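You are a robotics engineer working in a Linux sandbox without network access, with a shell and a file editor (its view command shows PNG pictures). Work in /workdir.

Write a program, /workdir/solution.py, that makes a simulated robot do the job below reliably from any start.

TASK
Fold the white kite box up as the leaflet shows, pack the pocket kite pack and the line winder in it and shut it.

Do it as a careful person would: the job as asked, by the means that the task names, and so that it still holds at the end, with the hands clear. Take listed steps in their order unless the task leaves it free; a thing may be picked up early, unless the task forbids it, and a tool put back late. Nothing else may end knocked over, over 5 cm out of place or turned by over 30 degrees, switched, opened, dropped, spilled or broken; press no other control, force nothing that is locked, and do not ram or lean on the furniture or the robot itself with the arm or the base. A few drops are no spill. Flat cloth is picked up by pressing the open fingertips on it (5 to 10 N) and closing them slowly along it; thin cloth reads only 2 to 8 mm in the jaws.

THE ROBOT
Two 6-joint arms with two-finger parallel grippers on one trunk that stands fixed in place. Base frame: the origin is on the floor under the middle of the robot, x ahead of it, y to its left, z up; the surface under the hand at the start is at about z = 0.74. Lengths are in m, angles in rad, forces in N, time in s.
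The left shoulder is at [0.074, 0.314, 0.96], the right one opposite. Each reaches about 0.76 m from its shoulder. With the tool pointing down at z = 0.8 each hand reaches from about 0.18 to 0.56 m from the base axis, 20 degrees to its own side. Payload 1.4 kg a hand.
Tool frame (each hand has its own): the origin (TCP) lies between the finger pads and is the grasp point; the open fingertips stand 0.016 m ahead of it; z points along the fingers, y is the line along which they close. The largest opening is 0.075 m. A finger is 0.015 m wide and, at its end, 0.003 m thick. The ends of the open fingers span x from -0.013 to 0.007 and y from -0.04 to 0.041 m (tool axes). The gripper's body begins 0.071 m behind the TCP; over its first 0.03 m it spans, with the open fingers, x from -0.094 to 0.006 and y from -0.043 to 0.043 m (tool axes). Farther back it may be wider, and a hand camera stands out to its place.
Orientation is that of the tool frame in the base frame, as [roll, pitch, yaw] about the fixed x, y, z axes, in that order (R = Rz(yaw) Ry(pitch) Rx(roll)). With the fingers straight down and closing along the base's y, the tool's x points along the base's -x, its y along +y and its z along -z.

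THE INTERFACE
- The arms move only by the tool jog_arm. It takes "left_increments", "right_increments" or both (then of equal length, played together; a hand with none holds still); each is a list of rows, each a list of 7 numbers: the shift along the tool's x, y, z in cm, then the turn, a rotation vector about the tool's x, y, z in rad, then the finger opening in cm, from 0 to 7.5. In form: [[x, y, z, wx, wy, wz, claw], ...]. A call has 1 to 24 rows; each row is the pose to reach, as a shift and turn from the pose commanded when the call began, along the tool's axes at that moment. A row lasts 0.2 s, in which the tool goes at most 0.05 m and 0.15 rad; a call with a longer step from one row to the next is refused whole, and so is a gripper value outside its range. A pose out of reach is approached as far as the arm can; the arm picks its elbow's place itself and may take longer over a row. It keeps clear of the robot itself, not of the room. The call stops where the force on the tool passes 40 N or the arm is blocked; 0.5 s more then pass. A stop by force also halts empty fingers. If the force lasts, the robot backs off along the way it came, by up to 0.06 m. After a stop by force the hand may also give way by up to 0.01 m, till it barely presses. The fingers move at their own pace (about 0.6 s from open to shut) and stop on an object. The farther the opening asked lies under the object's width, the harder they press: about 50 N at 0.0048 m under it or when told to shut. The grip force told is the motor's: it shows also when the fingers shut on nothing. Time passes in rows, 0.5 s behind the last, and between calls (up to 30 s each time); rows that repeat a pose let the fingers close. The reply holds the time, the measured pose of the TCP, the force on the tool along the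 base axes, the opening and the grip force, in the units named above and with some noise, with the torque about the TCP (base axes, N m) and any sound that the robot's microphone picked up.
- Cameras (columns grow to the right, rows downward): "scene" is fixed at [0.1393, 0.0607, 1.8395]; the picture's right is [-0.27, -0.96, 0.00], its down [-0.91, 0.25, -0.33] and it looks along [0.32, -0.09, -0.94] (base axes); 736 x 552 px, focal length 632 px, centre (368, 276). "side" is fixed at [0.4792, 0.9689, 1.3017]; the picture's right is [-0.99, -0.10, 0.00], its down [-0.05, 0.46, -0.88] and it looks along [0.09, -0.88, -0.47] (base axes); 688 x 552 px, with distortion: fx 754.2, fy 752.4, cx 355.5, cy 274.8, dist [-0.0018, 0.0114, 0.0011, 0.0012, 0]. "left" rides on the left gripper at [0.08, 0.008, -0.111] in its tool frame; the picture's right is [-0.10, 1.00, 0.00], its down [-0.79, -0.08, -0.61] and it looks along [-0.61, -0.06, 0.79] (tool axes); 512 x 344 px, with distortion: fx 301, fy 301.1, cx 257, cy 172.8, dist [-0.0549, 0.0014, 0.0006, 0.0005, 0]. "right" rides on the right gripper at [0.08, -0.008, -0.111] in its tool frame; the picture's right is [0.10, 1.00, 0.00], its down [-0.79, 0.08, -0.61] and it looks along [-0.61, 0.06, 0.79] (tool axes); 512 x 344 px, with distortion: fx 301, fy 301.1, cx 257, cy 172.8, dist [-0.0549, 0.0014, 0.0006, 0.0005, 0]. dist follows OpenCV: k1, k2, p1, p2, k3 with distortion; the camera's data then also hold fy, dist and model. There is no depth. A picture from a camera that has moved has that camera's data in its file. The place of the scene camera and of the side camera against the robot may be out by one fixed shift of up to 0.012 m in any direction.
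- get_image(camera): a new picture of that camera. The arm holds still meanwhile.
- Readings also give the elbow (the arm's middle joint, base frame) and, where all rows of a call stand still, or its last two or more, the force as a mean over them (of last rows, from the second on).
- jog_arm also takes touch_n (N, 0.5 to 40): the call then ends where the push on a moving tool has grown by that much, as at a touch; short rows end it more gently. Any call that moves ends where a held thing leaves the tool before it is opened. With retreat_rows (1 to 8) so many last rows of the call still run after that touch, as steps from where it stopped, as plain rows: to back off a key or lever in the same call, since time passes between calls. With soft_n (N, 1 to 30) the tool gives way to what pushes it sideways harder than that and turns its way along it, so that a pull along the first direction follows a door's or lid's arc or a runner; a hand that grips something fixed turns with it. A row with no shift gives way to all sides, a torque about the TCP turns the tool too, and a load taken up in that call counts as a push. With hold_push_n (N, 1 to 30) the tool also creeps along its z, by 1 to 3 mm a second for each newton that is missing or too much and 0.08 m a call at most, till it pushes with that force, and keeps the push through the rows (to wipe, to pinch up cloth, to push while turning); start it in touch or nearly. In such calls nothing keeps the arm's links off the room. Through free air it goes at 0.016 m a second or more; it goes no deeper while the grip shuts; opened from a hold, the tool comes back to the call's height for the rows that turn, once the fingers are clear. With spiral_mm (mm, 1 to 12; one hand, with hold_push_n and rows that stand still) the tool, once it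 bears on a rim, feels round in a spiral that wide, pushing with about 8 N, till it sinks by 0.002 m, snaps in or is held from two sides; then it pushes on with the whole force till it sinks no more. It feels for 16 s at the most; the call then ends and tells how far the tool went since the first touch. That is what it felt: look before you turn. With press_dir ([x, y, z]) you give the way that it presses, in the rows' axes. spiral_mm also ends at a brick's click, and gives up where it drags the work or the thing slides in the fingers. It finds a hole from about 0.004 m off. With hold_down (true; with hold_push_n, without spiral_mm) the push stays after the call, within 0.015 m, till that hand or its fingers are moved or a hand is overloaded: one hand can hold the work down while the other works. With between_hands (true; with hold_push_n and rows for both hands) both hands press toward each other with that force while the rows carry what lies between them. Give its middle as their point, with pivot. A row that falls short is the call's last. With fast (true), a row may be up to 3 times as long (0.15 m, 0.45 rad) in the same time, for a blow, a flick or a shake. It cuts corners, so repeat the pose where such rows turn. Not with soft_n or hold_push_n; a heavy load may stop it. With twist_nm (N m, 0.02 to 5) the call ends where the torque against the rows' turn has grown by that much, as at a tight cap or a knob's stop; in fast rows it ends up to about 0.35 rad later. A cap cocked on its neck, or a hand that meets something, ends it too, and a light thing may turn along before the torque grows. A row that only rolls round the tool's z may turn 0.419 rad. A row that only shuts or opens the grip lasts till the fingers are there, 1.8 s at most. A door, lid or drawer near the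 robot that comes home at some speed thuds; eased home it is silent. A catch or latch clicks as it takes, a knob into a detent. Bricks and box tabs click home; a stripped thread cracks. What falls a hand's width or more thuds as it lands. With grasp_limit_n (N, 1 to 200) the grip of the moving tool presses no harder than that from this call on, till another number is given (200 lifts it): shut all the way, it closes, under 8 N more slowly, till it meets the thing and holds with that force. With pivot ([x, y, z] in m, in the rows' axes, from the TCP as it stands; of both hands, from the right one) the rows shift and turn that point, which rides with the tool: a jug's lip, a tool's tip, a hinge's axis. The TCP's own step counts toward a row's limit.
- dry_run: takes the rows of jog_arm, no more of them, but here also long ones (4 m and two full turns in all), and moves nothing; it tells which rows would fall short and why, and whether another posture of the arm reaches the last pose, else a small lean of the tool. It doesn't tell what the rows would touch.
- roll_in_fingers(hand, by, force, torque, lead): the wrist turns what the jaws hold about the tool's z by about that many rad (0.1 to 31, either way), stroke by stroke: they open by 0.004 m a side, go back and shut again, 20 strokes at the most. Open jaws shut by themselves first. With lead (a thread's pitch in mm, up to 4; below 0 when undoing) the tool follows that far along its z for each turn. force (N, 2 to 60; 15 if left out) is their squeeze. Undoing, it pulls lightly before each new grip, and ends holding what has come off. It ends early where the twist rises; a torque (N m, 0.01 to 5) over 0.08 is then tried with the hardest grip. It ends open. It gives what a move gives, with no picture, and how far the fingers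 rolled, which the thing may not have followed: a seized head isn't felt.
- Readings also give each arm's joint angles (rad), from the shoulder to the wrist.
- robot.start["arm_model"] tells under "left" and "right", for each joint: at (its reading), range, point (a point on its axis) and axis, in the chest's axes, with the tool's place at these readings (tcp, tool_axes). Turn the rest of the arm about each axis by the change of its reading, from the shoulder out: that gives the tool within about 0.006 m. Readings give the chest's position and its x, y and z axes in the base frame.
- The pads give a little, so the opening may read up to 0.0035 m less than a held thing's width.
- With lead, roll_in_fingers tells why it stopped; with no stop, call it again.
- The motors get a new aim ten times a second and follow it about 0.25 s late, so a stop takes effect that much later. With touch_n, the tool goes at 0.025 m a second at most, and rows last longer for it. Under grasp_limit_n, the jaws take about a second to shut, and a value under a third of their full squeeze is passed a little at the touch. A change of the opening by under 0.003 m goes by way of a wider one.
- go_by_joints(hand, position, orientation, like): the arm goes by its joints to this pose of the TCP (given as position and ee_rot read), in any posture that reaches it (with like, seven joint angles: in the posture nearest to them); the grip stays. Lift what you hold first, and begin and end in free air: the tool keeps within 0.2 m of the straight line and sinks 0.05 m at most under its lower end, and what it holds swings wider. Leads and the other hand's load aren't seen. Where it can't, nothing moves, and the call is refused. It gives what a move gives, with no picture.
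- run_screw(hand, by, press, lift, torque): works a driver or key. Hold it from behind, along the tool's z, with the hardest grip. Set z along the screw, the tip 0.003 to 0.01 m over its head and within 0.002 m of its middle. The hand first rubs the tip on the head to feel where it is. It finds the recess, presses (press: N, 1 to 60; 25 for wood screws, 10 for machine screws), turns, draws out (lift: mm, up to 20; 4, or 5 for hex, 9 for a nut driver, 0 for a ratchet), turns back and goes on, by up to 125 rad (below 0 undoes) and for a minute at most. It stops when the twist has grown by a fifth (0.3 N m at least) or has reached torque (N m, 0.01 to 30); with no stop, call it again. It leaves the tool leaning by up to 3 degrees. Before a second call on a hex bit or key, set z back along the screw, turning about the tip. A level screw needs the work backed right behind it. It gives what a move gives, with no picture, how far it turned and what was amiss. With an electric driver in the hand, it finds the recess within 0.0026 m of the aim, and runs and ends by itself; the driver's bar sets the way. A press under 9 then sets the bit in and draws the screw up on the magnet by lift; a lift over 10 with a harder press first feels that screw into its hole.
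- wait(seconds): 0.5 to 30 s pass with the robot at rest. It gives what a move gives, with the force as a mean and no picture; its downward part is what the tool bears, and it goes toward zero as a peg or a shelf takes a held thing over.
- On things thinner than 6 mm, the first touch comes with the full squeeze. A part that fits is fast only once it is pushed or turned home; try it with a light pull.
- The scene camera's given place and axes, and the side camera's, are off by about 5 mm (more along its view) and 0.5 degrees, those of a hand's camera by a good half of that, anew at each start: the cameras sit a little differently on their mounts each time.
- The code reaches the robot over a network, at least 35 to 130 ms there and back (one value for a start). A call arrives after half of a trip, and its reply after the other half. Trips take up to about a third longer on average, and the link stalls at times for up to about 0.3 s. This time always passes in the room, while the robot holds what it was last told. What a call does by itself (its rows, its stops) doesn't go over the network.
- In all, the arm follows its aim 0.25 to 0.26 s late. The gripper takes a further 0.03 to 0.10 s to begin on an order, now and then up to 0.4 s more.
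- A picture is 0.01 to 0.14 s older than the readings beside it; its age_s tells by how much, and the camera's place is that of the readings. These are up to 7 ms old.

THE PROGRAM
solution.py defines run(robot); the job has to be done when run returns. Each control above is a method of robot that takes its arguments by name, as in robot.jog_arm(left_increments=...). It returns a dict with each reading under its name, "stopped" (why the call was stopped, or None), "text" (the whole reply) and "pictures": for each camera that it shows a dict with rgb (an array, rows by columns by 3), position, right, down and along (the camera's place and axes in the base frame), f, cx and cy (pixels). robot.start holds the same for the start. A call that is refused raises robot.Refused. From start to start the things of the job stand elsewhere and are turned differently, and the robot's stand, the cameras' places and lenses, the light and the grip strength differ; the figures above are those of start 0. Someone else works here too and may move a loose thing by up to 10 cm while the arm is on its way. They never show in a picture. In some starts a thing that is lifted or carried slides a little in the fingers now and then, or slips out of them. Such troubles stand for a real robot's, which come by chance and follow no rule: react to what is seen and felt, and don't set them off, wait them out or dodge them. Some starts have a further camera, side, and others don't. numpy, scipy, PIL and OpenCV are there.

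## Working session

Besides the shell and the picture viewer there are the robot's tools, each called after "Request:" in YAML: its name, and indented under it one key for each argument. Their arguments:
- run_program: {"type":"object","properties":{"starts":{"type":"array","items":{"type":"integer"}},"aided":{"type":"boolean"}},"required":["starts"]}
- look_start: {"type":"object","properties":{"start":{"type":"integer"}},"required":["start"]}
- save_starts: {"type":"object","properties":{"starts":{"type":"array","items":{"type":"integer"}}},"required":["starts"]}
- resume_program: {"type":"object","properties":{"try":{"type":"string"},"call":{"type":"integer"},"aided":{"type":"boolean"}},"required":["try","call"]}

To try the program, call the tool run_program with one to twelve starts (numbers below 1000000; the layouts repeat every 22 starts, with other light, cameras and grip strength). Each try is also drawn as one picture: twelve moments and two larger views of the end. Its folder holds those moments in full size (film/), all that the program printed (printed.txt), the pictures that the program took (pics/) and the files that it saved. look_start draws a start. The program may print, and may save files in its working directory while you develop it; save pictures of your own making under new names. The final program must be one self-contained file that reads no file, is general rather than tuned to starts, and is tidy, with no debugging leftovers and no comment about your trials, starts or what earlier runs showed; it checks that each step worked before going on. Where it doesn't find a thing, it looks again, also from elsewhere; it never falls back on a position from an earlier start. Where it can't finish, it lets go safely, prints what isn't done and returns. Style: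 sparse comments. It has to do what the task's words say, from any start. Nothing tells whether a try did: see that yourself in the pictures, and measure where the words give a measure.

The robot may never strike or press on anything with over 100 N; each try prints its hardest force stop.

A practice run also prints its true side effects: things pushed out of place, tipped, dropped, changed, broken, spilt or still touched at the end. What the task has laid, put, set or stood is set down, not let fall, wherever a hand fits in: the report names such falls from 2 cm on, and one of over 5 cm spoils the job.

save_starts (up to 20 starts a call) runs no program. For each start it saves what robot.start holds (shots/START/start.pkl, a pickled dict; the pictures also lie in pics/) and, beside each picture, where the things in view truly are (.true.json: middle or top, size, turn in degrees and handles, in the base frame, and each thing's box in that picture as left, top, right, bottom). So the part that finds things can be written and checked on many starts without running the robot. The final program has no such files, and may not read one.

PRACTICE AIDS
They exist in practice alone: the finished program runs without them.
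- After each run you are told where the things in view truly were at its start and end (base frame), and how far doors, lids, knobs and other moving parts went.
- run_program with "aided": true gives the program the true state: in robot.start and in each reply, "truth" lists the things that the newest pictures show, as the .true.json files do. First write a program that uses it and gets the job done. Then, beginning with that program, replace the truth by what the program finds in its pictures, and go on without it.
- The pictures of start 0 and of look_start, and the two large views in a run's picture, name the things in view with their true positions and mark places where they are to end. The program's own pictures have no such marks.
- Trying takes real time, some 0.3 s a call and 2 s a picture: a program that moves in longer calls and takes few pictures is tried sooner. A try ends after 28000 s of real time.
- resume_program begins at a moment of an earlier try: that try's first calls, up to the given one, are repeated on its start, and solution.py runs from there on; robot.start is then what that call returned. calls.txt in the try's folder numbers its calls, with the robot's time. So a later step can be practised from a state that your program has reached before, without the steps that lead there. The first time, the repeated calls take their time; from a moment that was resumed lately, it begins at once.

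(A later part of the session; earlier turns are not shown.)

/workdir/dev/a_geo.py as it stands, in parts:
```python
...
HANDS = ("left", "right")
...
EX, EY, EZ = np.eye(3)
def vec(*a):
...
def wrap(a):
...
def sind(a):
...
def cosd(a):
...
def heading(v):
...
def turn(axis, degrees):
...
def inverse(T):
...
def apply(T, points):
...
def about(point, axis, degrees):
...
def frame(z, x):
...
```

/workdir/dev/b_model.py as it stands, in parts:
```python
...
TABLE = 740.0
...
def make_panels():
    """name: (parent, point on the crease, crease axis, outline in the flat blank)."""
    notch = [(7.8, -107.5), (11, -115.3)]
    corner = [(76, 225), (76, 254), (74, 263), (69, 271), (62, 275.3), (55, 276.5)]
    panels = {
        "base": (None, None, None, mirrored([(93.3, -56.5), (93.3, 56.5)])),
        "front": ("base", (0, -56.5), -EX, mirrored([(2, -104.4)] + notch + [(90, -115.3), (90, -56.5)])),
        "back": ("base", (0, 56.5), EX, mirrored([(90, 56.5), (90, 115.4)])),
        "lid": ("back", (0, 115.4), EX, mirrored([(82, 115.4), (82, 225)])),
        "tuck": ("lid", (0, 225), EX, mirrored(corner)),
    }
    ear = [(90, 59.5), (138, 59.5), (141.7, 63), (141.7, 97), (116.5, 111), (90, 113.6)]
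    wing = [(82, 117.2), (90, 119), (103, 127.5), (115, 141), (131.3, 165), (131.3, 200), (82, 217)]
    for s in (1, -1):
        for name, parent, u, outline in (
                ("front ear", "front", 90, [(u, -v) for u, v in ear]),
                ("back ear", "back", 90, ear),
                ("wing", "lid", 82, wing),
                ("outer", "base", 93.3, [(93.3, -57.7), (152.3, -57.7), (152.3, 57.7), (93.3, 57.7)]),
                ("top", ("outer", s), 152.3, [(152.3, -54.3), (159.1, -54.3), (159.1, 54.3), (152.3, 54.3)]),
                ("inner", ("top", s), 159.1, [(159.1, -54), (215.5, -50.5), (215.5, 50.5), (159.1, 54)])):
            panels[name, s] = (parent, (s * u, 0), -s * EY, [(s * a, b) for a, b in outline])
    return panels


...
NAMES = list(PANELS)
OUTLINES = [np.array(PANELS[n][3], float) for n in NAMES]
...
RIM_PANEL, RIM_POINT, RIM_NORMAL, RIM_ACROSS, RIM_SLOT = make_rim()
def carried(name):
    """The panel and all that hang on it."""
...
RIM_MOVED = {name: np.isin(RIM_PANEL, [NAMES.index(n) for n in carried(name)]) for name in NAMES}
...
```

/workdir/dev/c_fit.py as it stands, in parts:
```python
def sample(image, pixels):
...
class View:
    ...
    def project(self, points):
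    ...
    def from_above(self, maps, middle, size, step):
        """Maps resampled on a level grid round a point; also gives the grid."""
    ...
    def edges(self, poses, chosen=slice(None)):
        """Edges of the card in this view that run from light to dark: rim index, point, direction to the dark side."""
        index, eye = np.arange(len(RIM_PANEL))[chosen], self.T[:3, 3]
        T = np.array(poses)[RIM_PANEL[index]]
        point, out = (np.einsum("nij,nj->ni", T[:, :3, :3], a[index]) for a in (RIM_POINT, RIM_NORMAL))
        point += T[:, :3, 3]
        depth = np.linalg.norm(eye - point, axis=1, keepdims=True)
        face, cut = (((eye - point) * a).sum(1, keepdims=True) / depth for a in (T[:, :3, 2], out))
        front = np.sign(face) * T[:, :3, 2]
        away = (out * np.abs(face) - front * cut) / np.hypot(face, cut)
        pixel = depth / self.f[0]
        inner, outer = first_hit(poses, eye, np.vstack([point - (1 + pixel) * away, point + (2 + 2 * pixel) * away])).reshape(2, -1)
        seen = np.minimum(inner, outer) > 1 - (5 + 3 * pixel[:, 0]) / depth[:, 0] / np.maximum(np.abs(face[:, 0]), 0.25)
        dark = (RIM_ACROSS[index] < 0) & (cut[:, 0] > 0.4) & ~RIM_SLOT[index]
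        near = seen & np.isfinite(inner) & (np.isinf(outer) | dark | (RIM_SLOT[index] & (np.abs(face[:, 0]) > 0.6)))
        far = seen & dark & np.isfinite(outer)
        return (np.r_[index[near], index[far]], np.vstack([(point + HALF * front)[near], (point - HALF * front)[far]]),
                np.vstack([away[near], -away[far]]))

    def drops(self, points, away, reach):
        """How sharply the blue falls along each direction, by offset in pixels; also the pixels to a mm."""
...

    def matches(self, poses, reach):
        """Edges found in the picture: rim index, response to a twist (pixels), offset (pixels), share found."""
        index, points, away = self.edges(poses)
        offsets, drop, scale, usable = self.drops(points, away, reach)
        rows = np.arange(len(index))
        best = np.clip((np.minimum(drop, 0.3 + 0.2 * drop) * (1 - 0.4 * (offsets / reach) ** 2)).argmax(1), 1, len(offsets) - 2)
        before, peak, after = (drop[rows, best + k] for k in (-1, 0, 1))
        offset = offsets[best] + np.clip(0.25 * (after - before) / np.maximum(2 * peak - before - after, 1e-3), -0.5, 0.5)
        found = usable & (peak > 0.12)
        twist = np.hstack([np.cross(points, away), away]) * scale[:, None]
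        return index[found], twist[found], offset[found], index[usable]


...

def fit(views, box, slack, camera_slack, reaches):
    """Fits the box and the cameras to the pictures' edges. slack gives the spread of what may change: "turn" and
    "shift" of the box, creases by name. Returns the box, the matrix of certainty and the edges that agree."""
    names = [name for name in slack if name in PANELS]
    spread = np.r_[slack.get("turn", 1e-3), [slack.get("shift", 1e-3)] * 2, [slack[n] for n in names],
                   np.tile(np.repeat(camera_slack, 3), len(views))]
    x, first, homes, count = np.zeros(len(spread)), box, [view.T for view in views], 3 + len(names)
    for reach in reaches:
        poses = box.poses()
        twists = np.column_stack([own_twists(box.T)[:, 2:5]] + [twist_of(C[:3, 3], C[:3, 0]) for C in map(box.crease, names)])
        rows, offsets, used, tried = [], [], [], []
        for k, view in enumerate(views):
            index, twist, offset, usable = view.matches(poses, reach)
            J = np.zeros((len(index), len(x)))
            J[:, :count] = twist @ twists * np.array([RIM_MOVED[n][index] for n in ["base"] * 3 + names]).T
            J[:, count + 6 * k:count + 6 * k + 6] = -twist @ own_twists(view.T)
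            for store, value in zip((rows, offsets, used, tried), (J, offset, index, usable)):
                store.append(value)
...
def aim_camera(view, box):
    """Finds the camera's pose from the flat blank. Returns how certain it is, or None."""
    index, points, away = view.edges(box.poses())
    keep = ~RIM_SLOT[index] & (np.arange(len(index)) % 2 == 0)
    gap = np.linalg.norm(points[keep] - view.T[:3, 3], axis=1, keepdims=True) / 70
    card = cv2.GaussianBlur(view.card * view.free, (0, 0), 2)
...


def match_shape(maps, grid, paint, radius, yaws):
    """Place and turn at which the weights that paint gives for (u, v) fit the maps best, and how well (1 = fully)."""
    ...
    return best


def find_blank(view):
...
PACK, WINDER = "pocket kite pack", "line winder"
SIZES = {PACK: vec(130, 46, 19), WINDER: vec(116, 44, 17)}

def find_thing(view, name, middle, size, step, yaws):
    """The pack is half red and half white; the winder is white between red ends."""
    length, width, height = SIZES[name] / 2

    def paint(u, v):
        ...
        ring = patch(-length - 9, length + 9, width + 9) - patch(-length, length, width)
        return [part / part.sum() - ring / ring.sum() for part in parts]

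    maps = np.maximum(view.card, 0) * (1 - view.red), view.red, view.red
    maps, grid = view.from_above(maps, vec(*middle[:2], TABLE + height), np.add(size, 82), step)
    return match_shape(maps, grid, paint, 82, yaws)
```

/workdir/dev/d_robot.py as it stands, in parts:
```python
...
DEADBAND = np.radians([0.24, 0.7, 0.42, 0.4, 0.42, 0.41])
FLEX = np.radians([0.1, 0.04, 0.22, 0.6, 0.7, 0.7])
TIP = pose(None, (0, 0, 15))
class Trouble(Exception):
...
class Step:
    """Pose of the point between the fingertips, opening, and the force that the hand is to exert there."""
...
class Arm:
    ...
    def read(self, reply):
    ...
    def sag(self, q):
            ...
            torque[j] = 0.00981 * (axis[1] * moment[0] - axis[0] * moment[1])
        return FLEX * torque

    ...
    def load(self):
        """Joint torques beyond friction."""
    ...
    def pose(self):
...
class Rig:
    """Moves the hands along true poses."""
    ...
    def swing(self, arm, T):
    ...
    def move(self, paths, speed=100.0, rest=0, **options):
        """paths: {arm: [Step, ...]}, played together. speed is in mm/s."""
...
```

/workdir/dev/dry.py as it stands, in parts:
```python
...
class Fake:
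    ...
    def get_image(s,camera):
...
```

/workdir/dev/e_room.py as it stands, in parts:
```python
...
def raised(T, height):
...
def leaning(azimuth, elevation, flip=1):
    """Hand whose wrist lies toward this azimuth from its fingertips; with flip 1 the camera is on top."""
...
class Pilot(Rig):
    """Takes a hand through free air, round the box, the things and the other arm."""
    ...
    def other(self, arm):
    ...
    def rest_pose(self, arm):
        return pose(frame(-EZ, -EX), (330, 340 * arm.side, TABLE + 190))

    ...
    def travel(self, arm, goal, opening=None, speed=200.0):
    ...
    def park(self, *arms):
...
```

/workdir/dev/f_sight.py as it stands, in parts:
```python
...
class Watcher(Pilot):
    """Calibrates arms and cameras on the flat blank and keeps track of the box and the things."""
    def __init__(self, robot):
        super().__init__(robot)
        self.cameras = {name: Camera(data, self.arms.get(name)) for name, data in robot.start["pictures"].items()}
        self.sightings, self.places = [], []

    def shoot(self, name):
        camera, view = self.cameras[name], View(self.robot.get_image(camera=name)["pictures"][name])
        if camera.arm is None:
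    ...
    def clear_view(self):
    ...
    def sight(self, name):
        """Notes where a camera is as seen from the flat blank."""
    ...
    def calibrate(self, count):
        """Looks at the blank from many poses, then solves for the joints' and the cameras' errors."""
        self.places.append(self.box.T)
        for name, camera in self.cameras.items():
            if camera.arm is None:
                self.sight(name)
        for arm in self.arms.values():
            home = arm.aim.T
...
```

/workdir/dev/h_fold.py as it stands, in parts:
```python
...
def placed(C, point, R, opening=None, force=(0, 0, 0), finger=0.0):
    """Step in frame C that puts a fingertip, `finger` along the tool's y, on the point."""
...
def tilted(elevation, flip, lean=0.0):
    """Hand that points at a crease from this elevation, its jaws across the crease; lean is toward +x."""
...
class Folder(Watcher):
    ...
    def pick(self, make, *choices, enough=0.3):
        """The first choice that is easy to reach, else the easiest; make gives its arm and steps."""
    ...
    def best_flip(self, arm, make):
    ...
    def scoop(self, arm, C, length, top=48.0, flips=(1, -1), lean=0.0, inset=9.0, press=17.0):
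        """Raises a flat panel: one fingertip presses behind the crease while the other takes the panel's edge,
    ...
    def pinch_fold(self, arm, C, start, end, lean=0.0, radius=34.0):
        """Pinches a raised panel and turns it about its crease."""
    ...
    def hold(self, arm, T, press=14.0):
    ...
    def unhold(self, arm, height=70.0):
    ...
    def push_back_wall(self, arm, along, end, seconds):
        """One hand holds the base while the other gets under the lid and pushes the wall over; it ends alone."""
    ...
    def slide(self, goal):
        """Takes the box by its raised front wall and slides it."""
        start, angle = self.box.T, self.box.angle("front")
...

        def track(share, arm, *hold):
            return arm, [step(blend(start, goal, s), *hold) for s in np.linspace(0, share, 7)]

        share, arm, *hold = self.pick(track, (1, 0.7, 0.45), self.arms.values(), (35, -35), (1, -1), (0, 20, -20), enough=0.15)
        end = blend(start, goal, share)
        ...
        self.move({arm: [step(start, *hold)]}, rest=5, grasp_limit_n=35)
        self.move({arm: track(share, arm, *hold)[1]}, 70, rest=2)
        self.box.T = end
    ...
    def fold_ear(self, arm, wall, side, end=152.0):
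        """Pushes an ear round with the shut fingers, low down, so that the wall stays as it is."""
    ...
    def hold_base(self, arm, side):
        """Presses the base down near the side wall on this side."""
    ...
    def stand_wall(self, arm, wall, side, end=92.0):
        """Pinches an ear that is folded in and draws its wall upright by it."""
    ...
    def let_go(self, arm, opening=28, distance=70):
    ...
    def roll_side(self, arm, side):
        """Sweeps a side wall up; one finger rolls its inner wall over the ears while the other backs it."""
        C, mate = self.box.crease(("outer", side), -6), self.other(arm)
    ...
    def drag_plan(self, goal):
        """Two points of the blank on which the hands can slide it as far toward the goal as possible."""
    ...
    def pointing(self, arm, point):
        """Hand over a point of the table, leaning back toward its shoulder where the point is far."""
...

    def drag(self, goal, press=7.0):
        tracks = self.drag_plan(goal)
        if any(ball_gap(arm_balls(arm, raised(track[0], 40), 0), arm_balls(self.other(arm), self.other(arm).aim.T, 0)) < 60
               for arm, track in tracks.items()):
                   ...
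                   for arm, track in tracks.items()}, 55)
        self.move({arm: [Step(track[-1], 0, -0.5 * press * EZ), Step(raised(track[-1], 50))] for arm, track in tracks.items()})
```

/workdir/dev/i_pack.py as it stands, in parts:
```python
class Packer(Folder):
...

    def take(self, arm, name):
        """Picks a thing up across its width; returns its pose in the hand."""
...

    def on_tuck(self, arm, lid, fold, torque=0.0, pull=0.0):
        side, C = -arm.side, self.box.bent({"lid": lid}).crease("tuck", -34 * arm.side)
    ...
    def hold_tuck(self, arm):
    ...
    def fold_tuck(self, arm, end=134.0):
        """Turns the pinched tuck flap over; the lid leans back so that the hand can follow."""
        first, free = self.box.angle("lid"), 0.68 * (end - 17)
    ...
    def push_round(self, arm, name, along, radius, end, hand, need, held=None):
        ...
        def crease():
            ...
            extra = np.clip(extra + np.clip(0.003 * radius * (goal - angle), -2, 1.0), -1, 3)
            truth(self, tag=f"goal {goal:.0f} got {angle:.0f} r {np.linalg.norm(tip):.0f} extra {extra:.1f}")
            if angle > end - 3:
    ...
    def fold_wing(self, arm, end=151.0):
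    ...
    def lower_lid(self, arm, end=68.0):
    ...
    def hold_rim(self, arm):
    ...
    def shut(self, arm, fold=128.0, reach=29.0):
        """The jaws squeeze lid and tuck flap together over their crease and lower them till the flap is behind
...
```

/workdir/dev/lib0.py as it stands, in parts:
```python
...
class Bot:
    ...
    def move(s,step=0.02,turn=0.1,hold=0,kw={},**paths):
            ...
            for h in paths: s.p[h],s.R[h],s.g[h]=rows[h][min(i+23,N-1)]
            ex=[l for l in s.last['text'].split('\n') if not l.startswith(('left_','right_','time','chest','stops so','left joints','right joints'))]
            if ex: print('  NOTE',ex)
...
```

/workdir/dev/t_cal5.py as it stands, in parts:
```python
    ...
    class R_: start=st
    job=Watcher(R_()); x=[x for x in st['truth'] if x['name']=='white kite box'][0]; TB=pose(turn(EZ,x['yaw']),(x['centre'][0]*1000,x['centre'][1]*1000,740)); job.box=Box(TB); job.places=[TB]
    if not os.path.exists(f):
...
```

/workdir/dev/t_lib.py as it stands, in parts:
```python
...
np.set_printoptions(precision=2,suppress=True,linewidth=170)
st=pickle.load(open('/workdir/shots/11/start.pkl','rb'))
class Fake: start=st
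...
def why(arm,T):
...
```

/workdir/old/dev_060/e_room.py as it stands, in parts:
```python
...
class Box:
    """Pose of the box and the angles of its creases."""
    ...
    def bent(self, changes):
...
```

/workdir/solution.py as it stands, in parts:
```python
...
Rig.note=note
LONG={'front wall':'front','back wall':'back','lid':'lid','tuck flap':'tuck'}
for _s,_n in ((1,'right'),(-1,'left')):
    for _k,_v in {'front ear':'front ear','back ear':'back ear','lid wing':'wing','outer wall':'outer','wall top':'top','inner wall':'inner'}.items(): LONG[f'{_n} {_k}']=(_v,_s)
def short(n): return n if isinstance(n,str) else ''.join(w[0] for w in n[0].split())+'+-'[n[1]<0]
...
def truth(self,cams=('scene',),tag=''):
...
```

```bash
cd /workdir; df -h . | tail -1; python3 - <<'EOF'
p='dev/d_robot.py'; s=open(p).read()
s=s.replace("FLEX = np.radians([0.1, 0.04, 0.22, 0.6, 0.7, 0.7])","SAG = np.radians([0, 0.05, 0.05, 0.72, 0.3, 0])\nFLEX = np.radians([0.05, 0.055, 0.03, 0.3, 0.34, 0.33])")
s=s.replace("        return FLEX * torque","        return SAG * torque")
open(p,'w').write(s)

p='dev/c_fit.py'; s=open(p).read()
s=s.replace('''def fit(views, box, slack, camera_slack, reaches):''','''def fit(views, box, slack, camera_slack, reaches, chosen=slice(None)):''')
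s=s.replace("view.matches(poses, reach)","view.matches(poses, reach, chosen)").replace("def matches(self, poses, reach):","def matches(self, poses, reach, chosen):").replace("index, points, away = self.edges(poses)\n        offsets","index, points, away, _ = self.edges(poses, chosen)\n        offsets")
s=s.replace('''        """Edges of the card in this view that run from light to dark: rim index, point, direction to the dark side."""''',
'''        """Edges that run from light card to dark: rim index, point, direction to the dark, and whether on the outline."""''')
s=s.replace("np.vstack([away[near], -away[far]]))","np.vstack([away[near], -away[far]]), np.r_[(np.isinf(outer) & ~RIM_SLOT[index])[near], np.zeros(far.sum(), bool)])")
s=s.replace('''    index, points, away = view.edges(box.poses())
    keep = ~RIM_SLOT[index] & (np.arange(len(index)) % 2 == 0)
''','''    index, points, away, keep = view.edges(box.poses())
    keep &= np.arange(len(index)) % 2 == 0
''')
s=s.replace('''def match_shape(''','''def search(view, box, shift, spin, chosen=slice(None)):
    """Slides and turns the box till its outline parts card from wood best."""
    _, points, away, outline = view.edges(box.poses(), chosen)
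    step = max(4.0, shift / 12)
    stride = max(1, outline.sum() // 120)
    points, away = points[outline][::stride], away[outline][::stride]
    card = cv2.GaussianBlur(view.card * view.free, (0, 0), step / 4)
    shifts = np.array([(x, y, 0) for x, y in product(np.arange(-shift, shift + 0.1, step), repeat=2)])
    best = (-np.inf, box)
    for angle in np.arange(-spin, spin + 0.1, step / 2):
        T = about(box.T[:3, 3], EZ, angle)
        inner, outer = (sample(card, view.project(apply(T, points + s * step * away) + shifts[:, None])).sum(1) for s in (-1, 1))
        score = (inner - outer) * (1 - 0.1 * np.linalg.norm(shifts, axis=1) / shift - 0.1 * abs(angle) / spin)
        if score.max() > best[0]:
            best = (score.max(), Box(pose(None, shifts[score.argmax()]) @ T @ box.T, box.angles))
    return best[1]


def support(views, box, chosen):
    """How clearly the pictures show these edges where the box would have them."""
    poses, total = box.poses(), 0.0
    for view in views:
        _, points, away, outline = view.edges(poses, chosen)
        _, drop, scale, usable = view.drops(points, away, 2)
        inner, outer = (sample(view.card, view.project(points + s * away / scale[:, None])) for s in (-3, 4))
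        colour = np.minimum(inner, 0) - 0.5 * outline * np.maximum(outer, 0)
        total += (usable * (np.minimum(drop.max(1), 0.35) / 0.35 - 0.4 + 0.6 * colour)).sum()
    return total


def scan(views, box, name, low, high):
    """The angle of one crease that the pictures bear out best."""
    C = inverse(box.crease(name))
    lever = max(np.linalg.norm(apply(C @ T, np.c_[o, np.zeros(len(o))])[:, 1:], axis=1).max()
                for n, T, o in zip(NAMES, box.poses(), OUTLINES) if n in carried(name))
    angles = np.arange(low, high, np.clip(260 / lever, 1.5, 4))
    scores = [support(views, box.bent({name: a}), RIM_MOVED[name]) - 0.03 * abs(a - box.angle(name)) for a in angles]
    return box.bent({name: angles[np.argmax(scores)]})


def track(views, box, ranges, shift=24, spin=8):
    """Follows the box after a stroke; ranges names the creases that it has worked, with the angles they may have."""
    steady = ~np.any([RIM_MOVED[name] for name in ranges] + [RIM_PANEL < 0], 0)
    box = search(views[0], box, shift, spin)
    loose = {name: 5 for name in NAMES[1:] if abs(box.angle(name)) > 3}
    box = fit(views, box, {"turn": 3, "shift": 6, **{n: 6 for n in loose if n in ("front", "back", "lid") and n not in ranges}},
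              (0.03, 0.2), (8, 5), steady)[0]
    for name, (low, high) in ranges.items():
        box = scan(views, box, name, low, high)
    slack = {"turn": 2, "shift": 4, **loose, **{name: 4 for name in ranges}}
    box, _, (agree, tried) = fit(views, box, slack, (0.1, 0.6), (6, 4, 3, 3))
    return box, agree.sum() / (tried.sum() + 20)


def match_shape(''')
s=s.replace("def find_thing(view, name, middle, size, step, yaws):","def find_thing(view, name, middle, size, step, yaws, on_card=False):")
s=s.replace("return [part / part.sum() - ring / ring.sum() for part in parts]","return [part / part.sum() - ring / ring.sum() * (k > 0 or not on_card) for k, part in enumerate(parts)]")
s=s.replace("vec(*middle[:2], TABLE + height), np.add","middle, np.add").replace("length, width, height = SIZES[name] / 2","length, width, _ = SIZES[name] / 2")
open(p,'w').write(s)

p='dev/e_room.py'; s=open(p).read()
s=s.replace("return pose(frame(-EZ, -EX), (330, 340 * arm.side, TABLE + 190))",'''"""Beside the box, which the hand's camera sees from there."""
        return pose(frame((0, -0.14 * arm.side, -1), (-0.2, arm.side, 0)), (385, 275 * arm.side, TABLE + 175))''')
open(p,'w').write(s)

p='dev/f_sight.py'; s=open(p).read()
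s=s.replace("for name, data in robot.start[\"pictures\"].items()}","for name, data in robot.start[\"pictures\"].items()\n                        if name in (\"scene\", *HANDS)}")
s=s.replace('''        for name, camera in self.cameras.items():
            if camera.arm is None:
                self.sight(name)
''','''        self.sight("scene")
''')
s+='''
    def look(self, ranges={}, busy=()):
        """Brings the box up to date; hands that are not busy draw back to look at it."""
        self.park(*[arm for arm in self.arms.values() if arm not in busy])
        self.follow([self.shoot("scene")] + [self.shoot(arm.hand) for arm in self.arms.values() if arm not in busy], ranges)

    def follow(self, views, ranges):
        homes = [view.T for view in views]
        box, share = track(views, self.box, ranges)
        if share < 0.55:
            for view, home in zip(views, homes):
                view.T = home
            box, share = max((box, share), track(views, self.box, ranges, 120, 45), key=lambda found: found[1])
        if share < 0.3:
            raise Trouble("the box is not seen where it should be")
        self.box, self.share = box, share

    def find_box(self):
        for _ in range(3):
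            view = self.shoot("scene")
            box = find_blank(view)
            if box:
                self.box = fit([view], box, {"turn": 5, "shift": 20}, (0.01, 0.1), (8, 5, 3))[0]
                return
            self.clear_view()
        raise Trouble("the flat box is not found")

    def find(self, name):
        """Looks for a thing on the table: from above with the arms out of the way, then with the hands' cameras."""
        def views():
            yield self.shoot("scene")
            self.clear_view()
            yield self.shoot("scene")
            for arm, y in product(self.arms.values(), (200, 450)):
                self.travel(arm, pose(frame(-EZ, -EX), (330, y * arm.side, TABLE + 240)))
                yield self.shoot(arm.hand)

        for view in views():
            score, T = find_thing(view, name, vec(500, 0, TABLE + SIZES[name][2] / 2), (240, 720), 4, range(0, 360, 8))
            if score > 0.5:
                self.things[name] = self.pin(view, name, T)[1]
                return view
        raise Trouble(f"the {name} is not found")

    def pin(self, view, name, T, size=12, on_card=False):
        """Refines the pose of a thing that is about at T."""
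        yaws = heading(T[:3, 0]) + np.arange(-12, 12.1, 1.5)
        return find_thing(view, name, T[:3, 3], (size, size), 1.5, yaws, on_card)
'''
open(p,'w').write(s)

p='dev/h_fold.py'; s=open(p).read()
s=s.replace('''        self.move({arm: [Step(track[-1], 0, -0.5 * press * EZ), Step(raised(track[-1], 50))] for arm, track in tracks.items()})''',
'''        self.move({arm: [Step(track[-1], 0, -0.5 * press * EZ), Step(raised(track[-1], 50))] for arm, track in tracks.items()})''')
s=s.replace("    def drag(self, goal, press=7.0):\n        tracks = self.drag_plan(goal)\n","    def drag(self, tracks, press=7.0):\n        \"\"\"Slides what lies under the fingertips along their tracks.\"\"\"\n")
s=s.replace("def track(share, arm, *hold)","def way(share, arm, *hold)").replace("self.pick(track, (1, 0.7","self.pick(way, (1, 0.7").replace("self.move({arm: track(share, arm, *hold)[1]}","self.move({arm: way(share, arm, *hold)[1]}")
open(p,'w').write(s)

p='dev/i_pack.py'; s=open(p).read()
i=s.index("    def take(self"); j=s.index("    def on_tuck")
s=s[:i]+'''    def nearer(self, T):
        return self.arms["left" if T[1, 3] > 0 else "right"]

    def handy(self, place, clear):
        """Whether a thing there is in easy reach and, if asked, out of the way of the folding."""
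        reach = np.hypot(place[0] - 60, abs(place[1]) - 300)
        return reach < 480 and place[0] > 320 and abs(place[1]) > clear

    def set_aside(self, name, clear):
        """Slides a thing to a free and handy part of the table."""
        for _ in range(3):
            view = self.find(name)
            T = self.things[name]
            if self.handy(T[:3, 3], clear):
                return
            (wood,), grid = view.from_above([np.maximum(-view.card, 0) * (1 - view.red)], vec(450, 0, TABLE), (250, 720), 10)
            wood[np.linalg.norm(grid - T[:3, 3], axis=2) < 85] = 1
            room = cv2.distanceTransform((wood > 0.6).astype(np.uint8), cv2.DIST_L2, 3) * 10
            spots = [p for p, r in zip(grid.reshape(-1, 3), room.ravel())
                     if r > 65 and p[1] * T[1, 3] > 0 and p[0] > 350 and self.handy(p + 30 * EX, clear + 25)]
            if not spots:
                return
            top = raised(T, SIZES[name][2] / 2)[:3, 3]
            goal = min(spots, key=lambda p: np.linalg.norm(p - top))
            arm, corner = self.nearer(T), vec(min(top[0], goal[0] + 60), goal[1], top[2])
            del self.things[name]
            points = np.vstack([np.linspace(top, corner, 5), np.linspace(corner, vec(*goal[:2], top[2]), 3)[1:]])
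            self.drag({arm: [self.pointing(arm, p) for p in points]}, 6)
            self.clear_view()

    def take(self, arm, name):
        """Picks a thing up across its width; tells whether it is in the hand."""
        _, width, height = SIZES[name]

        def hand(T, flip):
            return pose(frame(-EZ, flip * T[:3, 0]), (*T[:2, 3], TABLE + height - 12))

        T = self.things[name]
        flip = self.best_flip(arm, lambda flip: [Step(hand(T, flip))])
        self.travel(arm, hand(T, flip) @ pose(None, (30, 0, -100)), 74)
        score, T = self.pin(self.shoot(arm.hand), name, T, 24)
        if score < 0.45:
            return False
        grasp = hand(T, flip)
        self.move({arm: [Step(raised(grasp, 45)), Step(raised(grasp, 18))]})
        self.move({arm: [Step(grasp)]}, 40)
        self.move({arm: [Step(grasp, 0)]}, rest=6, grasp_limit_n=40)
        if not width - 12 < arm.width < width + 4:
            self.let_go(arm, 74)
            return False
        del self.things[name]
        self.carried = inverse(arm.pose) @ T
        self.move({arm: [Step(raised(grasp, 20)), Step(raised(grasp, 95))]})
        return True

    def put(self, arm, name, v, lean):
        """Sets the held thing down in the box, at v from its middle; tells whether it was still in the hand."""
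        _, width, height = SIZES[name]

        def hand(v, rise, lean):
            rise += height - 9 + width / 2 * abs(sind(lean))
            return placed(self.box.T, (0, v, rise), tilted(90 + lean, -arm.side)).T

        way = [hand(v / 4, 85, max(lean, 8)), hand(v / 2, 42, (lean + max(lean, 4)) / 2), hand(v, 20, lean), hand(v, 0, lean)]
        self.travel(arm, way[0], speed=120)
        if arm.width < width - 14:
            return False
        view = self.shoot(arm.hand)
        view.T = hand(0, 0, 0) @ inverse(arm.pose) @ view.T
        score, T = self.pin(view, name, hand(0, 0, 0) @ self.carried, 30, True)
        slid = apply(inverse(hand(0, 0, 0)), T[:3, 3])[0] if score > 0.35 else 0
        self.probe(f"slid {slid:.0f} score {score:.2f}")
        way = [T @ pose(None, (-slid, 0, 0)) for T in way]
        self.move({arm: [Step(T) for T in way[:3]]}, 60)
        self.move({arm: [Step(way[3]), Step(way[3], None, -2 * EZ)]}, 25)
        self.move({arm: [Step(way[3], arm.width + 9)]}, rest=4)
        self.move({arm: [Step(T) for T in way[2::-1]]}, 70)
        return True

'''+s[j:]
s=s.replace('''            truth(self, tag=f"goal {goal:.0f} got {angle:.0f} r {np.linalg.norm(tip):.0f} extra {extra:.1f}")''','''            self.probe(f"goal {goal:.0f} got {angle:.0f} r {np.linalg.norm(tip):.0f} extra {extra:.1f}")''')
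open(p,'w').write(s)
EOF
cat > dev/j_job.py <<'EOF'


ACROSS = pose(turn(EZ, 160), (425, 85, TABLE))
SQUARE = pose(turn(EZ, -90), (400, 0, TABLE))


class Job(Packer):
    """The leaflet's steps, each repeated till a look shows it done."""

    def __init__(self, robot):
        super().__init__(robot)
        self.left, self.right = self.arms.values()

    def attempts(self, done, what, count=4):
        for attempt in range(count):
            if done():
                return
            yield attempt
        if not done():
            raise Trouble(what)

    def expect(self, name, angle, low, high, busy=()):
        self.box = self.box.bent({name: angle})
        self.look({name: (low, high)}, busy)

    def near(self, goal, distance, angle):
        off = inverse(goal) @ self.box.T
        return np.linalg.norm(off[:2, 3]) < distance and abs(heading(off[:3, 0])) < angle

    def get_ready(self):
        for arm in self.arms.values():
            self.swing(arm, raised(arm.pose, 2))
        self.clear_view()
        self.find_box()
        self.calibrate(5)
        for name in SIZES:
            self.set_aside(name, 335)
        for _ in self.attempts(lambda: self.near(ACROSS, 14, 5), "the blank does not slide into place", 12):
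            self.drag(self.drag_plan(ACROSS))
            self.find_box()
        self.clear_view()
        self.calibrate(9)

    def raise_front(self):
        for _ in self.attempts(lambda: self.box.angle("front") > 14, "the front wall does not rise"):
            self.scoop(self.left, self.box.crease("front", 45), 58.8)
            self.expect("front", 22, 0, 60)
        for end in (153, 159, 164):
            if self.box.angle("front") < 86:
                self.pinch_fold(self.left, self.box.crease("front", 30), self.box.angle("front"), end, -20)
                self.expect("front", 86, 10, 110)

    def raise_back(self):
        for _ in self.attempts(lambda: self.box.angle("back") > 14, "the back wall does not rise"):
            self.scoop(self.left, self.box.crease("back", 103), 56)
            self.expect("back", 21, 0, 45)
        for _ in self.attempts(lambda: self.box.angle("back") > 76, "the back wall does not stand", 2):
            self.hold(self.left, self.box.T @ pose(frame((0, sind(22), -cosd(22)), EX), (30, -10, 3)))
            self.push_back_wall(self.right, 35, 146, 5)
            self.expect("back", 83, 15, 100)

    def square_up(self, distance=10, angle=4):
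        for _ in self.attempts(lambda: self.near(SQUARE, distance, angle), "the box does not slide into place", 6):
            self.slide(SQUARE)
            self.look()

    def hand_at(self, side):
        return self.right if side > 0 else self.left

    def fold_ears(self):
        for side, wall in product((1, -1), ("front", "back")):
            name, arm = (wall + " ear", side), self.hand_at(side)
            for attempt in self.attempts(lambda: self.box.angle(name) > 79, "an ear does not stay in"):
                self.hold(self.other(arm), self.box.T @ pose(leaning(90 + side * 90, 70, -1), (-side * 42, -5, 3)))
                self.fold_ear(arm, wall, side, 152 + 4 * attempt)
                self.unhold(self.other(arm))
                self.box = self.box.bent({name: 88})
                self.look({wall: (self.box.angle(wall) - 16, self.box.angle(wall) + 4), name: (0, 115)})

    def stand_walls(self):
        for wall, least in (("front", 84.5), ("back", 80)):
            for side in (-1, 1):
                if self.box.angle(wall) < least:
                    self.stand_wall(self.hand_at(side), wall, side)
                    self.let_go(self.hand_at(side))
                    self.expect(wall, least + 1.5, 66, 96)

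    def fold_side(self, side):
        arm, mate = self.hand_at(side), self.hand_at(-side)
        outer, top, inner = ((part, side) for part in ("outer", "top", "inner"))
        for _ in self.attempts(lambda: self.box.angle(inner) > 12, "an inner wall does not rise"):
            self.scoop(arm, self.box.crease(inner, -15), 56.4, 31, (side,), 22 * side)
            self.expect(inner, 20, 0, 45)
        self.hold_base(mate, -side)
        latched = self.roll_side(arm, side)
        self.let_go(mate) if self.box.angle(("outer", -side)) < 30 else self.unhold(mate)
        if not latched:
            raise Trouble("a side wall does not click home")
        self.box = self.box.bent({outer: 89.5, top: 83, inner: 96.5, "back": 87})
        self.look()

    def pack(self, name, v, lean):
        for _ in range(4):
            self.set_aside(name, 0)
            arm = self.nearer(self.things[name])
            if self.take(arm, name) and self.put(arm, name, v, lean):
                self.look()
                return
        raise Trouble(f"the {name} is not in the box")

    def fold_flaps(self):
        for arm in (self.right, self.left):
            name = ("wing", -arm.side)
            for attempt in self.attempts(lambda: self.box.angle(name) > 86, "a wing of the lid does not stay folded", 3):
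                self.hold_tuck(self.other(arm))
                self.fold_wing(arm, 152 + 4 * attempt)
                self.let_go(self.other(arm), 34, 45)
                self.expect(name, 91, 0, 115)
        for _ in self.attempts(lambda: self.box.angle("tuck") > 55, "the tuck flap does not stay folded", 3):
            self.hold_tuck(self.right)
            self.hold_rim(self.left)
            self.fold_tuck(self.right)
            self.unhold(self.left)
            self.box = self.box.bent({"tuck": 68, "lid": 0})
            self.look({"lid": (-25, 20), "tuck": (0, 100)})

    def close(self):
        for _ in self.attempts(lambda: self.box.angle("lid") > 28, "the lid does not come down", 3):
            self.hold_rim(self.left)
            self.lower_lid(self.right)
            self.unhold(self.left)
            self.expect("lid", 36, -10, 60)
        for _ in self.attempts(lambda: self.box.angle("lid") + self.box.angle("back") > 174, "the lid does not stay shut", 3):
            self.hold_rim(self.left)
            self.shut(self.right)
            self.unhold(self.left)
            self.box = self.box.bent({"tuck": 87})
            self.expect("lid", 91, 30, 96)

    def steps(self):
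        return [("find and place the blank", self.get_ready),
                ("raise the front wall", self.raise_front),
                ("raise the back wall", self.raise_back),
                ("turn the box", self.square_up),
                ("fold the ears in", self.fold_ears),
                ("stand the long walls up", self.stand_walls),
                ("fold the right side wall", lambda: self.fold_side(1)),
                ("fold the left side wall", lambda: self.fold_side(-1)),
                ("pack the kite pack", lambda: self.pack(PACK, 28, 16)),
                ("pack the line winder", lambda: self.pack(WINDER, -24, -6)),
                ("fold the lid's flaps", self.fold_flaps),
                ("shut the lid", self.close)]
EOF
cp dev/x_dev.py old/x_dev_old.py
cat > dev/x_dev.py <<'EOF'

import pickle, os, sys, time, copy, traceback, builtins
np.set_printoptions(precision=1,suppress=True,linewidth=160)
LOGF=open('log.txt','w')
def print(*a,**k):
    builtins.print(*a,**k,file=LOGF); LOGF.flush()
NCALL=[0]; OPT={'probe':(),'override':True,'stop':None}
LONG={'front wall':'front','back wall':'back','lid':'lid','tuck flap':'tuck'}
for _s,_n in ((1,'right'),(-1,'left')):
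    for _k,_v in {'front ear':'front ear','back ear':'back ear','lid wing':'wing','outer wall':'outer','wall top':'top','inner wall':'inner'}.items(): LONG[f'{_n} {_k}']=(_v,_s)
TRUE={'T':None,'angles':{},'things':{},'fresh':set(),'tilt':0}; RAW=[]
def absorb(tr):
    for x in tr or []:
        n=x['name']
        if n=='white kite box': TRUE['T']=pose(turn(EZ,x['yaw']),(x['centre'][0]*1000,x['centre'][1]*1000,740)); TRUE['tilt']=x['tilt']; TRUE['fresh'].add('T')
        elif n[15:] in LONG: TRUE['angles'][LONG[n[15:]]]=x['now']; TRUE['fresh'].add(LONG[n[15:]])
        elif n in SIZES: TRUE['things'][n]=(1000*np.array(x['centre']),x['yaw'],x.get('tilt'))
class Counting:
    def __init__(s,r): s.r=r; s.start=r.start; s.Refused=r.Refused; absorb(r.start.get('truth'))
    def __getattr__(s,n):
        def f(**k):
            NCALL[0]+=1; r=getattr(s.r,n)(**k)
            if n=='get_image': absorb(r.get('truth')); RAW[:]=[r['pictures'][k['camera']]]
            else: TRUE['fresh']=set()
            return r
        return f
_note=Rig.note
def note(self,reply):
    ex=[l[:110] for l in reply['text'].split('\n') if l and not l.startswith(('left_','right_','time','chest','stops so','left joints','right joints'))]
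    if ex: print('  NOTE',NCALL[0],sys._getframe(3).f_code.co_name,*ex)
    return _note(self,reply)
Rig.note=note
def short(n): return n if isinstance(n,str) else ''.join(w[0] for w in n[0].split())+'+-'[n[1]<0]
LAST={}
def fmt(est=None):
    A=TRUE['angles']; T=TRUE['T']
    if T is None: return f"{est.T[:2,3].round().astype(int).tolist()} {heading(est.T[:3,0]):.0f} "+' '.join(f'{short(k)}={v:.0f}' for k,v in est.angles.items() if abs(v-LAST.get(k,0))>1.4 and not LAST.update({k:v})) if est else ''
    ch=[k for k in NAMES if k in TRUE['fresh'] and (abs(A[k]-LAST.get(k,0))>1.4 or est and abs(est.angle(k)-A[k])>2.5)]; LAST.update({k:A[k] for k in ch})
    s=f"{T[:2,3].round().astype(int).tolist()} {heading(T[:3,0]):.0f}"+(f" tilt {TRUE['tilt']}" if TRUE['tilt']>1 else '')
    if est: s+=f" e{(est.T-T)[:2,3].round().astype(int).tolist()}{wrap(heading(est.T[:3,0])-heading(T[:3,0])):+.0f}"
    return s+' '+' '.join(f'{short(k)}={A[k]:.0f}'+(f'({est.angle(k)-A[k]:+.0f})' if est and abs(est.angle(k)-A[k])>1.5 else '') for k in ch)
def show(arm,B,tag=''):
    t=lambda T: (inverse(B)@T)[:3,3]
    print(tag,arm.hand[0],'tip',t(arm.pose),'aim',t(arm.aim.T),'F',B[:3,:3].T@arm.force,'w',round(arm.width,1))
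def probe(self,tag):
    if not tag.startswith(tuple(OPT['probe'])):
        if tag.startswith('slid'): print('   ',tag)
        return
    for c in ('scene','side'): self.robot.get_image(camera=c)
    print(NCALL[0],' ',tag,fmt())
    for a in self.arms.values():
        if a.aim.T[2,3]<900: show(a,self.box.T,'     ')
Pilot.probe=probe
_shoot=Watcher.shoot
def shoot(self,name):
    v=_shoot(self,name); d=dict(RAW[0]); d['rgb']=cv2.imencode('.jpg',np.asarray(d['rgb'],np.uint8),[1,96,cv2.IMWRITE_JPEG_SAMPLING_FACTOR,cv2.IMWRITE_JPEG_SAMPLING_FACTOR_444])[1]; v.raw=(d,v.T,cv2.imencode('.png',v.free.astype('u1'))[1]); return v
Watcher.shoot=shoot
_follow=Watcher.follow; LOOKS=open('looks.pkl','wb')
def follow(self,views,ranges):
    prior=self.box; t=time.process_time()
    try: _follow(self,views,ranges)
    except Trouble as e:
        if not OPT['override']: raise
        self.share=0
    if TRUE['T'] is not None:
        pickle.dump((NCALL[0],[v.raw for v in views],(prior.T,prior.angles),ranges,copy.deepcopy(TRUE)),LOOKS); LOOKS.flush()
    print(NCALL[0],sys._getframe(2).f_code.co_name if sys._getframe(2).f_code.co_name!='expect' else sys._getframe(3).f_code.co_name,fmt(self.box),f'q{self.share:.2f}')
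    if OPT['override'] and TRUE['T'] is not None:
        bad=[k for k in TRUE['fresh'] if k!='T' and abs(self.box.angle(k)-TRUE['angles'][k])>7]
        if 'T' in TRUE['fresh'] and (np.linalg.norm((self.box.T-TRUE['T'])[:2,3])>14 or abs(wrap(heading(self.box.T[:3,0])-heading(TRUE['T'][:3,0])))>4): self.box.T=TRUE['T']; bad.append('T')
        if bad: print('  TRACKFAIL',*map(short,bad)); self.box=self.box.bent({k:TRUE['angles'][k] for k in bad if k!='T'})
Watcher.follow=follow
def after(cls,name,f):
    old=getattr(cls,name)
    def new(self,*a,**k):
        r=old(self,*a,**k); f(self,r,*a); return r
    setattr(cls,name,new)
after(Watcher,'find_box',lambda s,r:print(NCALL[0],'blank',fmt(s.box)))
after(Watcher,'solve',lambda s,r:print(NCALL[0],'cal',len(s.sightings),round(s.result.cost),fmt(s.box),*[s.cameras[h].error[3:] for h in HANDS]))
def tt(n): return (TRUE['things'][n][0].round().astype(int).tolist(),*TRUE['things'][n][1:]) if n in TRUE['things'] else ''
after(Watcher,'find',lambda s,r,n:print(NCALL[0],'find',n[-4:],s.things[n][:2,3].round().astype(int).tolist(),round(heading(s.things[n][:3,0])),tt(n)))
after(Packer,'take',lambda s,r,a,n:print(NCALL[0],'take',r,round(a.width,1),tt(n)))
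after(Job,'pack',lambda s,r,n,*a:print('    in box',*[(apply(inverse(TRUE['T']),p).round().astype(int).tolist(),round(wrap(y-heading(TRUE['T'][:3,0]))),t) for p,y,t in TRUE['things'].values()]))
def save(job,k):
    robot,job.robot=job.robot,None; reply,job.reply=job.reply,None; job.result=None
    def plain(o): return {n:(plain(v) if isinstance(v,(Arm,Camera,Box,Step,Kinematics)) else v) for n,v in o.__dict__.items() if n!='arm'}
    pickle.dump(dict(k=k,call=NCALL[0],start={n:v for n,v in robot.start.items() if n!='truth'} if not os.path.exists('start.pkl') else None,arms={h:{n:getattr(a,n) for n in ('offsets','lead','shift','command','wanted','reading','joints','width')} for h,a in job.arms.items()},
        aims={h:(a.aim.T,a.aim.opening,a.aim.wrench) for h,a in job.arms.items()},cams={n:c.error for n,c in job.cameras.items()},box=(job.box.T,job.box.angles),things=job.things,
        extra={n:v for n,v in job.__dict__.items() if n in('sightings','places','clicks','held','done')},true=TRUE),open(f'state{k}.pkl','wb'))
    open('start.pkl','w'); job.robot,job.reply=robot,reply
def restore(robot,run,k):
    import glob
    d=pickle.load(open(f'/workdir/runs/{run}/state{k}.pkl','rb')); st=next(s for s in (pickle.load(open(f,'rb'))['start'] for f in sorted(glob.glob(f'/workdir/runs/{run}/state*.pkl'))) if s)
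    robot=Counting(robot); robot.start=st; job=Job(robot); NCALL[0]=d['call']; TRUE.update(d['true'])
    for h,a in job.arms.items(): a.__dict__.update(d['arms'][h]); T,o,w=d['aims'][h]; a.aim=Step(T,o,w[:3],w[3:])
    for n,c in job.cameras.items(): c.error=d['cams'][n]
    job.box=Box(*d['box']); job.things=d['things']; job.__dict__.update(d['extra']); job.reply=None; return job
def go(job,first=0,last=99):
    try:
        for k,(what,step) in enumerate(job.steps()):
            if first<=k<=last:
                step(); save(job,k+1); print(f'== state{k+1} at call {NCALL[0]}: {what} (cpu {time.process_time():.0f})')
        print('DONE')
    except Exception as e:
        print('FAILED',NCALL[0],repr(e),[f'{f.name}:{f.lineno}' for f in traceback.extract_tb(e.__traceback__)[1:]])
        for c in ('scene','side'): job.robot.get_image(camera=c)
        print('   ',fmt())
EOF
cat > dev/e1.py <<'EOF'
def run(robot):
    go(Job(Counting(robot)))
EOF
dev/mk.sh e1.py; python3 - <<'EOF'
exec(open('/workdir/dev/t_lib.py').read())
class P(Pilot):
    def __init__(s): pass
for a in (L,R): print(why(a,P().rest_pose(a)), why(a,pose(frame(-EZ, -EX), (230, 560 * a.side, TABLE + 230))))
EOF
```

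```text
/dev/vda        252G  2.4G   79G   3% /
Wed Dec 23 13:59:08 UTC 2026
(array([  7.,  15.,  99.,  66.,  82., -71.]), np.float64(0.39)) (array([-51.,  14.,  87.,  78.,  90., -51.]), np.float64(0.17))
(array([  7.,  15.,  99.,  66.,  82., -71.]), np.float64(0.39)) (array([-51.,  14.,  87.,  78.,  90., -51.]), np.float64(0.17))
```

Request:
run_program:
  starts: [11,0]
  aided: true

```text
start 11: the program ran to its end; ended at 505 s after 249 calls; force stops 0; side effects: none; picture: runs/062_start11/film.png
truly, at the start (base frame, m): white kite box middle [0.427, 0.127, 0.741], turned -88.0 degrees; pocket kite pack middle [0.482, 0.465, 0.749], turned -140.0 degrees; white kite box inside top [0.431, 0.127, 0.743], turned -88.0 degrees; line winder middle [0.51, -0.203, 0.748], turned 90.0 degrees; white kite box left inner wall middle [0.419, 0.315, 0.741], turned to 0.0 degrees (shut 90.0, open 0.0); white kite box left wall top middle [0.421, 0.282, 0.741], turned to 0.0 degrees (shut 90.0, open 0.0); white kite box left front ear middle [0.338, 0.238, 0.741], turned to -0.0 degrees (shut 90.0, open 0.0); white kite box left outer wall middle [0.422, 0.25, 0.741], turned to -0.0 degrees (shut 90.0, open 0.0); white kite box right inner wall middle [0.435, -0.061, 0.741], turned to 0.0 degrees (shut 90.0, open 0.0)
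truly, at the end (base frame, m): white kite box middle [0.426, 0.086, 0.747], turned 163.0 degrees; pocket kite pack middle [0.482, 0.465, 0.749], turned -140.0 degrees; white kite box inside top [0.425, 0.082, 0.748], turned 163.0 degrees; line winder middle [0.499, -0.363, 0.748], turned 90.0 degrees; white kite box right front ear middle [0.336, 0.178, 0.781], turned to -16.8 degrees (shut 90.0, open 0.0); white kite box front wall middle [0.442, 0.137, 0.782], turned to 88.9 degrees (shut 90.0, open 0.0); white kite box tuck flap middle [0.352, -0.154, 0.742], turned to 0.4 degrees (shut 90.0, open 0.0); white kite box right outer wall middle [0.309, 0.122, 0.748], turned to 0.9 degrees (shut 90.0, open 0.0); white kite box left lid wing middle [0.475, -0.108, 0.742], turned to 0.2 degrees (shut 90.0, open 0.0); white kite box right wall top middle [0.277, 0.132, 0.748], turned to 0.1 degrees (shut 90.0, open 0.0); white kite box lid middle [0.376, -0.077, 0.742], turned to -0.0 degrees (shut 90.0, open 0.0); white kite box right inner wall middle [0.247, 0.141, 0.749], turned to -0.0 degrees (shut 90.0, open 0.0); white kite box left front ear middle [0.553, 0.111, 0.782], turned to -16.8 degrees (shut 90.0, open 0.0); white kite box right lid wing middle [0.277, -0.047, 0.742], turned to 0.0 degrees (shut 90.0, open 0.0); white kite box right back ear middle [0.292, 0.039, 0.742], turned to -0.0 degrees (shut 90.0, open 0.0); white kite box left back ear middle [0.511, -0.029, 0.742], turned to 0.2 degrees (shut 90.0, open 0.0)
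truly, parts that move: white kite box left inner wall turns from 90 (shut) to 0 (open) degrees: 0 at the start, 0 to 0.2 on the way, 0 at the end; white kite box left wall top turns from 90 (shut) to 0 (open) degrees: 0 at the start, -0.2 to 0 on the way, -0.1 at the end; white kite box left front ear turns from 90 (shut) to 0 (open) degrees: -0 at the start, -36.5 to 0.2 on the way, -16.8 at the end; white kite box left outer wall turns from 90 (shut) to 0 (open) degrees: -0 at the start, -0 to 0.9 on the way, 0.3 at the end; white kite box right inner wall turns from 90 (shut) to 0 (open) degrees: 0 at the start, 0 to 0 on the way, -0 at the end; white kite box left back ear turns from 90 (shut) to 0 (open) degrees: 0 at the start, 0 to 0.2 on the way, 0.2 at the end; white kite box left lid wing turns from 90 (shut) to 0 (open) degrees: 0 at the start, 0 to 0.3 on the way, 0.2 at the end; white kite box back wall turns from 90 (shut) to 0 (open) degrees: -0 at the start, -0.1 to 26.5 on the way, 5.7 at the end

start 0: the program ran to its end; ended at 471 s after 231 calls; force stops 0; side effects: none; picture: runs/062_start0/film.png
truly, at the start (base frame, m): white kite box middle [0.506, 0.1, 0.741], turned 160.0 degrees; pocket kite pack middle [0.525, 0.366, 0.749], turned 16.0 degrees; white kite box inside top [0.505, 0.096, 0.743], turned 160.0 degrees; line winder middle [0.544, -0.248, 0.748], turned 11.0 degrees; white kite box tuck flap middle [0.42, -0.136, 0.741], turned to -0.0 degrees (shut 90.0, open 0.0); white kite box right front ear middle [0.428, 0.219, 0.741], turned to -0.0 degrees (shut 90.0, open 0.0); white kite box right inner wall middle [0.33, 0.165, 0.741], turned to 0.0 degrees (shut 90.0, open 0.0)
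truly, at the end (base frame, m): white kite box middle [0.464, 0.117, 0.742], turned 162.0 degrees; pocket kite pack middle [0.525, 0.366, 0.749], turned 16.0 degrees; white kite box inside top [0.463, 0.113, 0.743], turned 162.0 degrees; line winder middle [0.511, -0.361, 0.748], turned 10.0 degrees; white kite box right front ear middle [0.375, 0.212, 0.769], turned to -14.5 degrees (shut 90.0, open 0.0); white kite box front wall middle [0.482, 0.171, 0.771], turned to 88.1 degrees (shut 90.0, open 0.0); white kite box tuck flap middle [0.387, -0.122, 0.742], turned to 0.1 degrees (shut 90.0, open 0.0); white kite box right outer wall middle [0.347, 0.154, 0.742], turned to 0.0 degrees (shut 90.0, open 0.0); white kite box right wall top middle [0.316, 0.164, 0.742], turned to 0.2 degrees (shut 90.0, open 0.0); white kite box right inner wall middle [0.285, 0.174, 0.742], turned to -0.0 degrees (shut 90.0, open 0.0); white kite box left lid wing middle [0.51, -0.078, 0.742], turned to 0.1 degrees (shut 90.0, open 0.0); white kite box lid middle [0.412, -0.046, 0.742], turned to 0.1 degrees (shut 90.0, open 0.0); white kite box right back ear middle [0.329, 0.071, 0.742], turned to 0.0 degrees (shut 90.0, open 0.0); white kite box left front ear middle [0.592, 0.142, 0.769], turned to -14.5 degrees (shut 90.0, open 0.0); white kite box back wall middle [0.438, 0.035, 0.741], turned to 0.0 degrees (shut 90.0, open 0.0); white kite box right lid wing middle [0.313, -0.015, 0.742], turned to 0.3 degrees (shut 90.0, open 0.0)
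truly, parts that move: white kite box tuck flap turns from 90 (shut) to 0 (open) degrees: -0 at the start, -0.1 to 0.1 on the way, 0.1 at the end; white kite box right front ear turns from 90 (shut) to 0 (open) degrees: -0 at the start, -32.1 to 0.2 on the way, -14.5 at the end; white kite box right inner wall turns from 90 (shut) to 0 (open) degrees: 0 at the start, 0 to 0 on the way, -0 at the end; white kite box front wall turns from 90 (shut) to 0 (open) degrees: 0 at the start, 0 to 149.6 on the way, 88.1 at the end; white kite box right outer wall turns from 90 (shut) to 0 (open) degrees: -0 at the start, -0 to 0.8 on the way, 0 at the end; white kite box right wall top turns from 90 (shut) to 0 (open) degrees: -0 at the start, -0 to 0.2 on the way, 0.2 at the end; white kite box right back ear turns from 90 (shut) to 0 (open) degrees: 0 at the start, 0 to 0.6 on the way, 0 at the end; white kite box left front ear turns from 90 (shut) to 0 (open) degrees: -0 at the start, -32.1 to -0 on the way, -14.5 at the end
```

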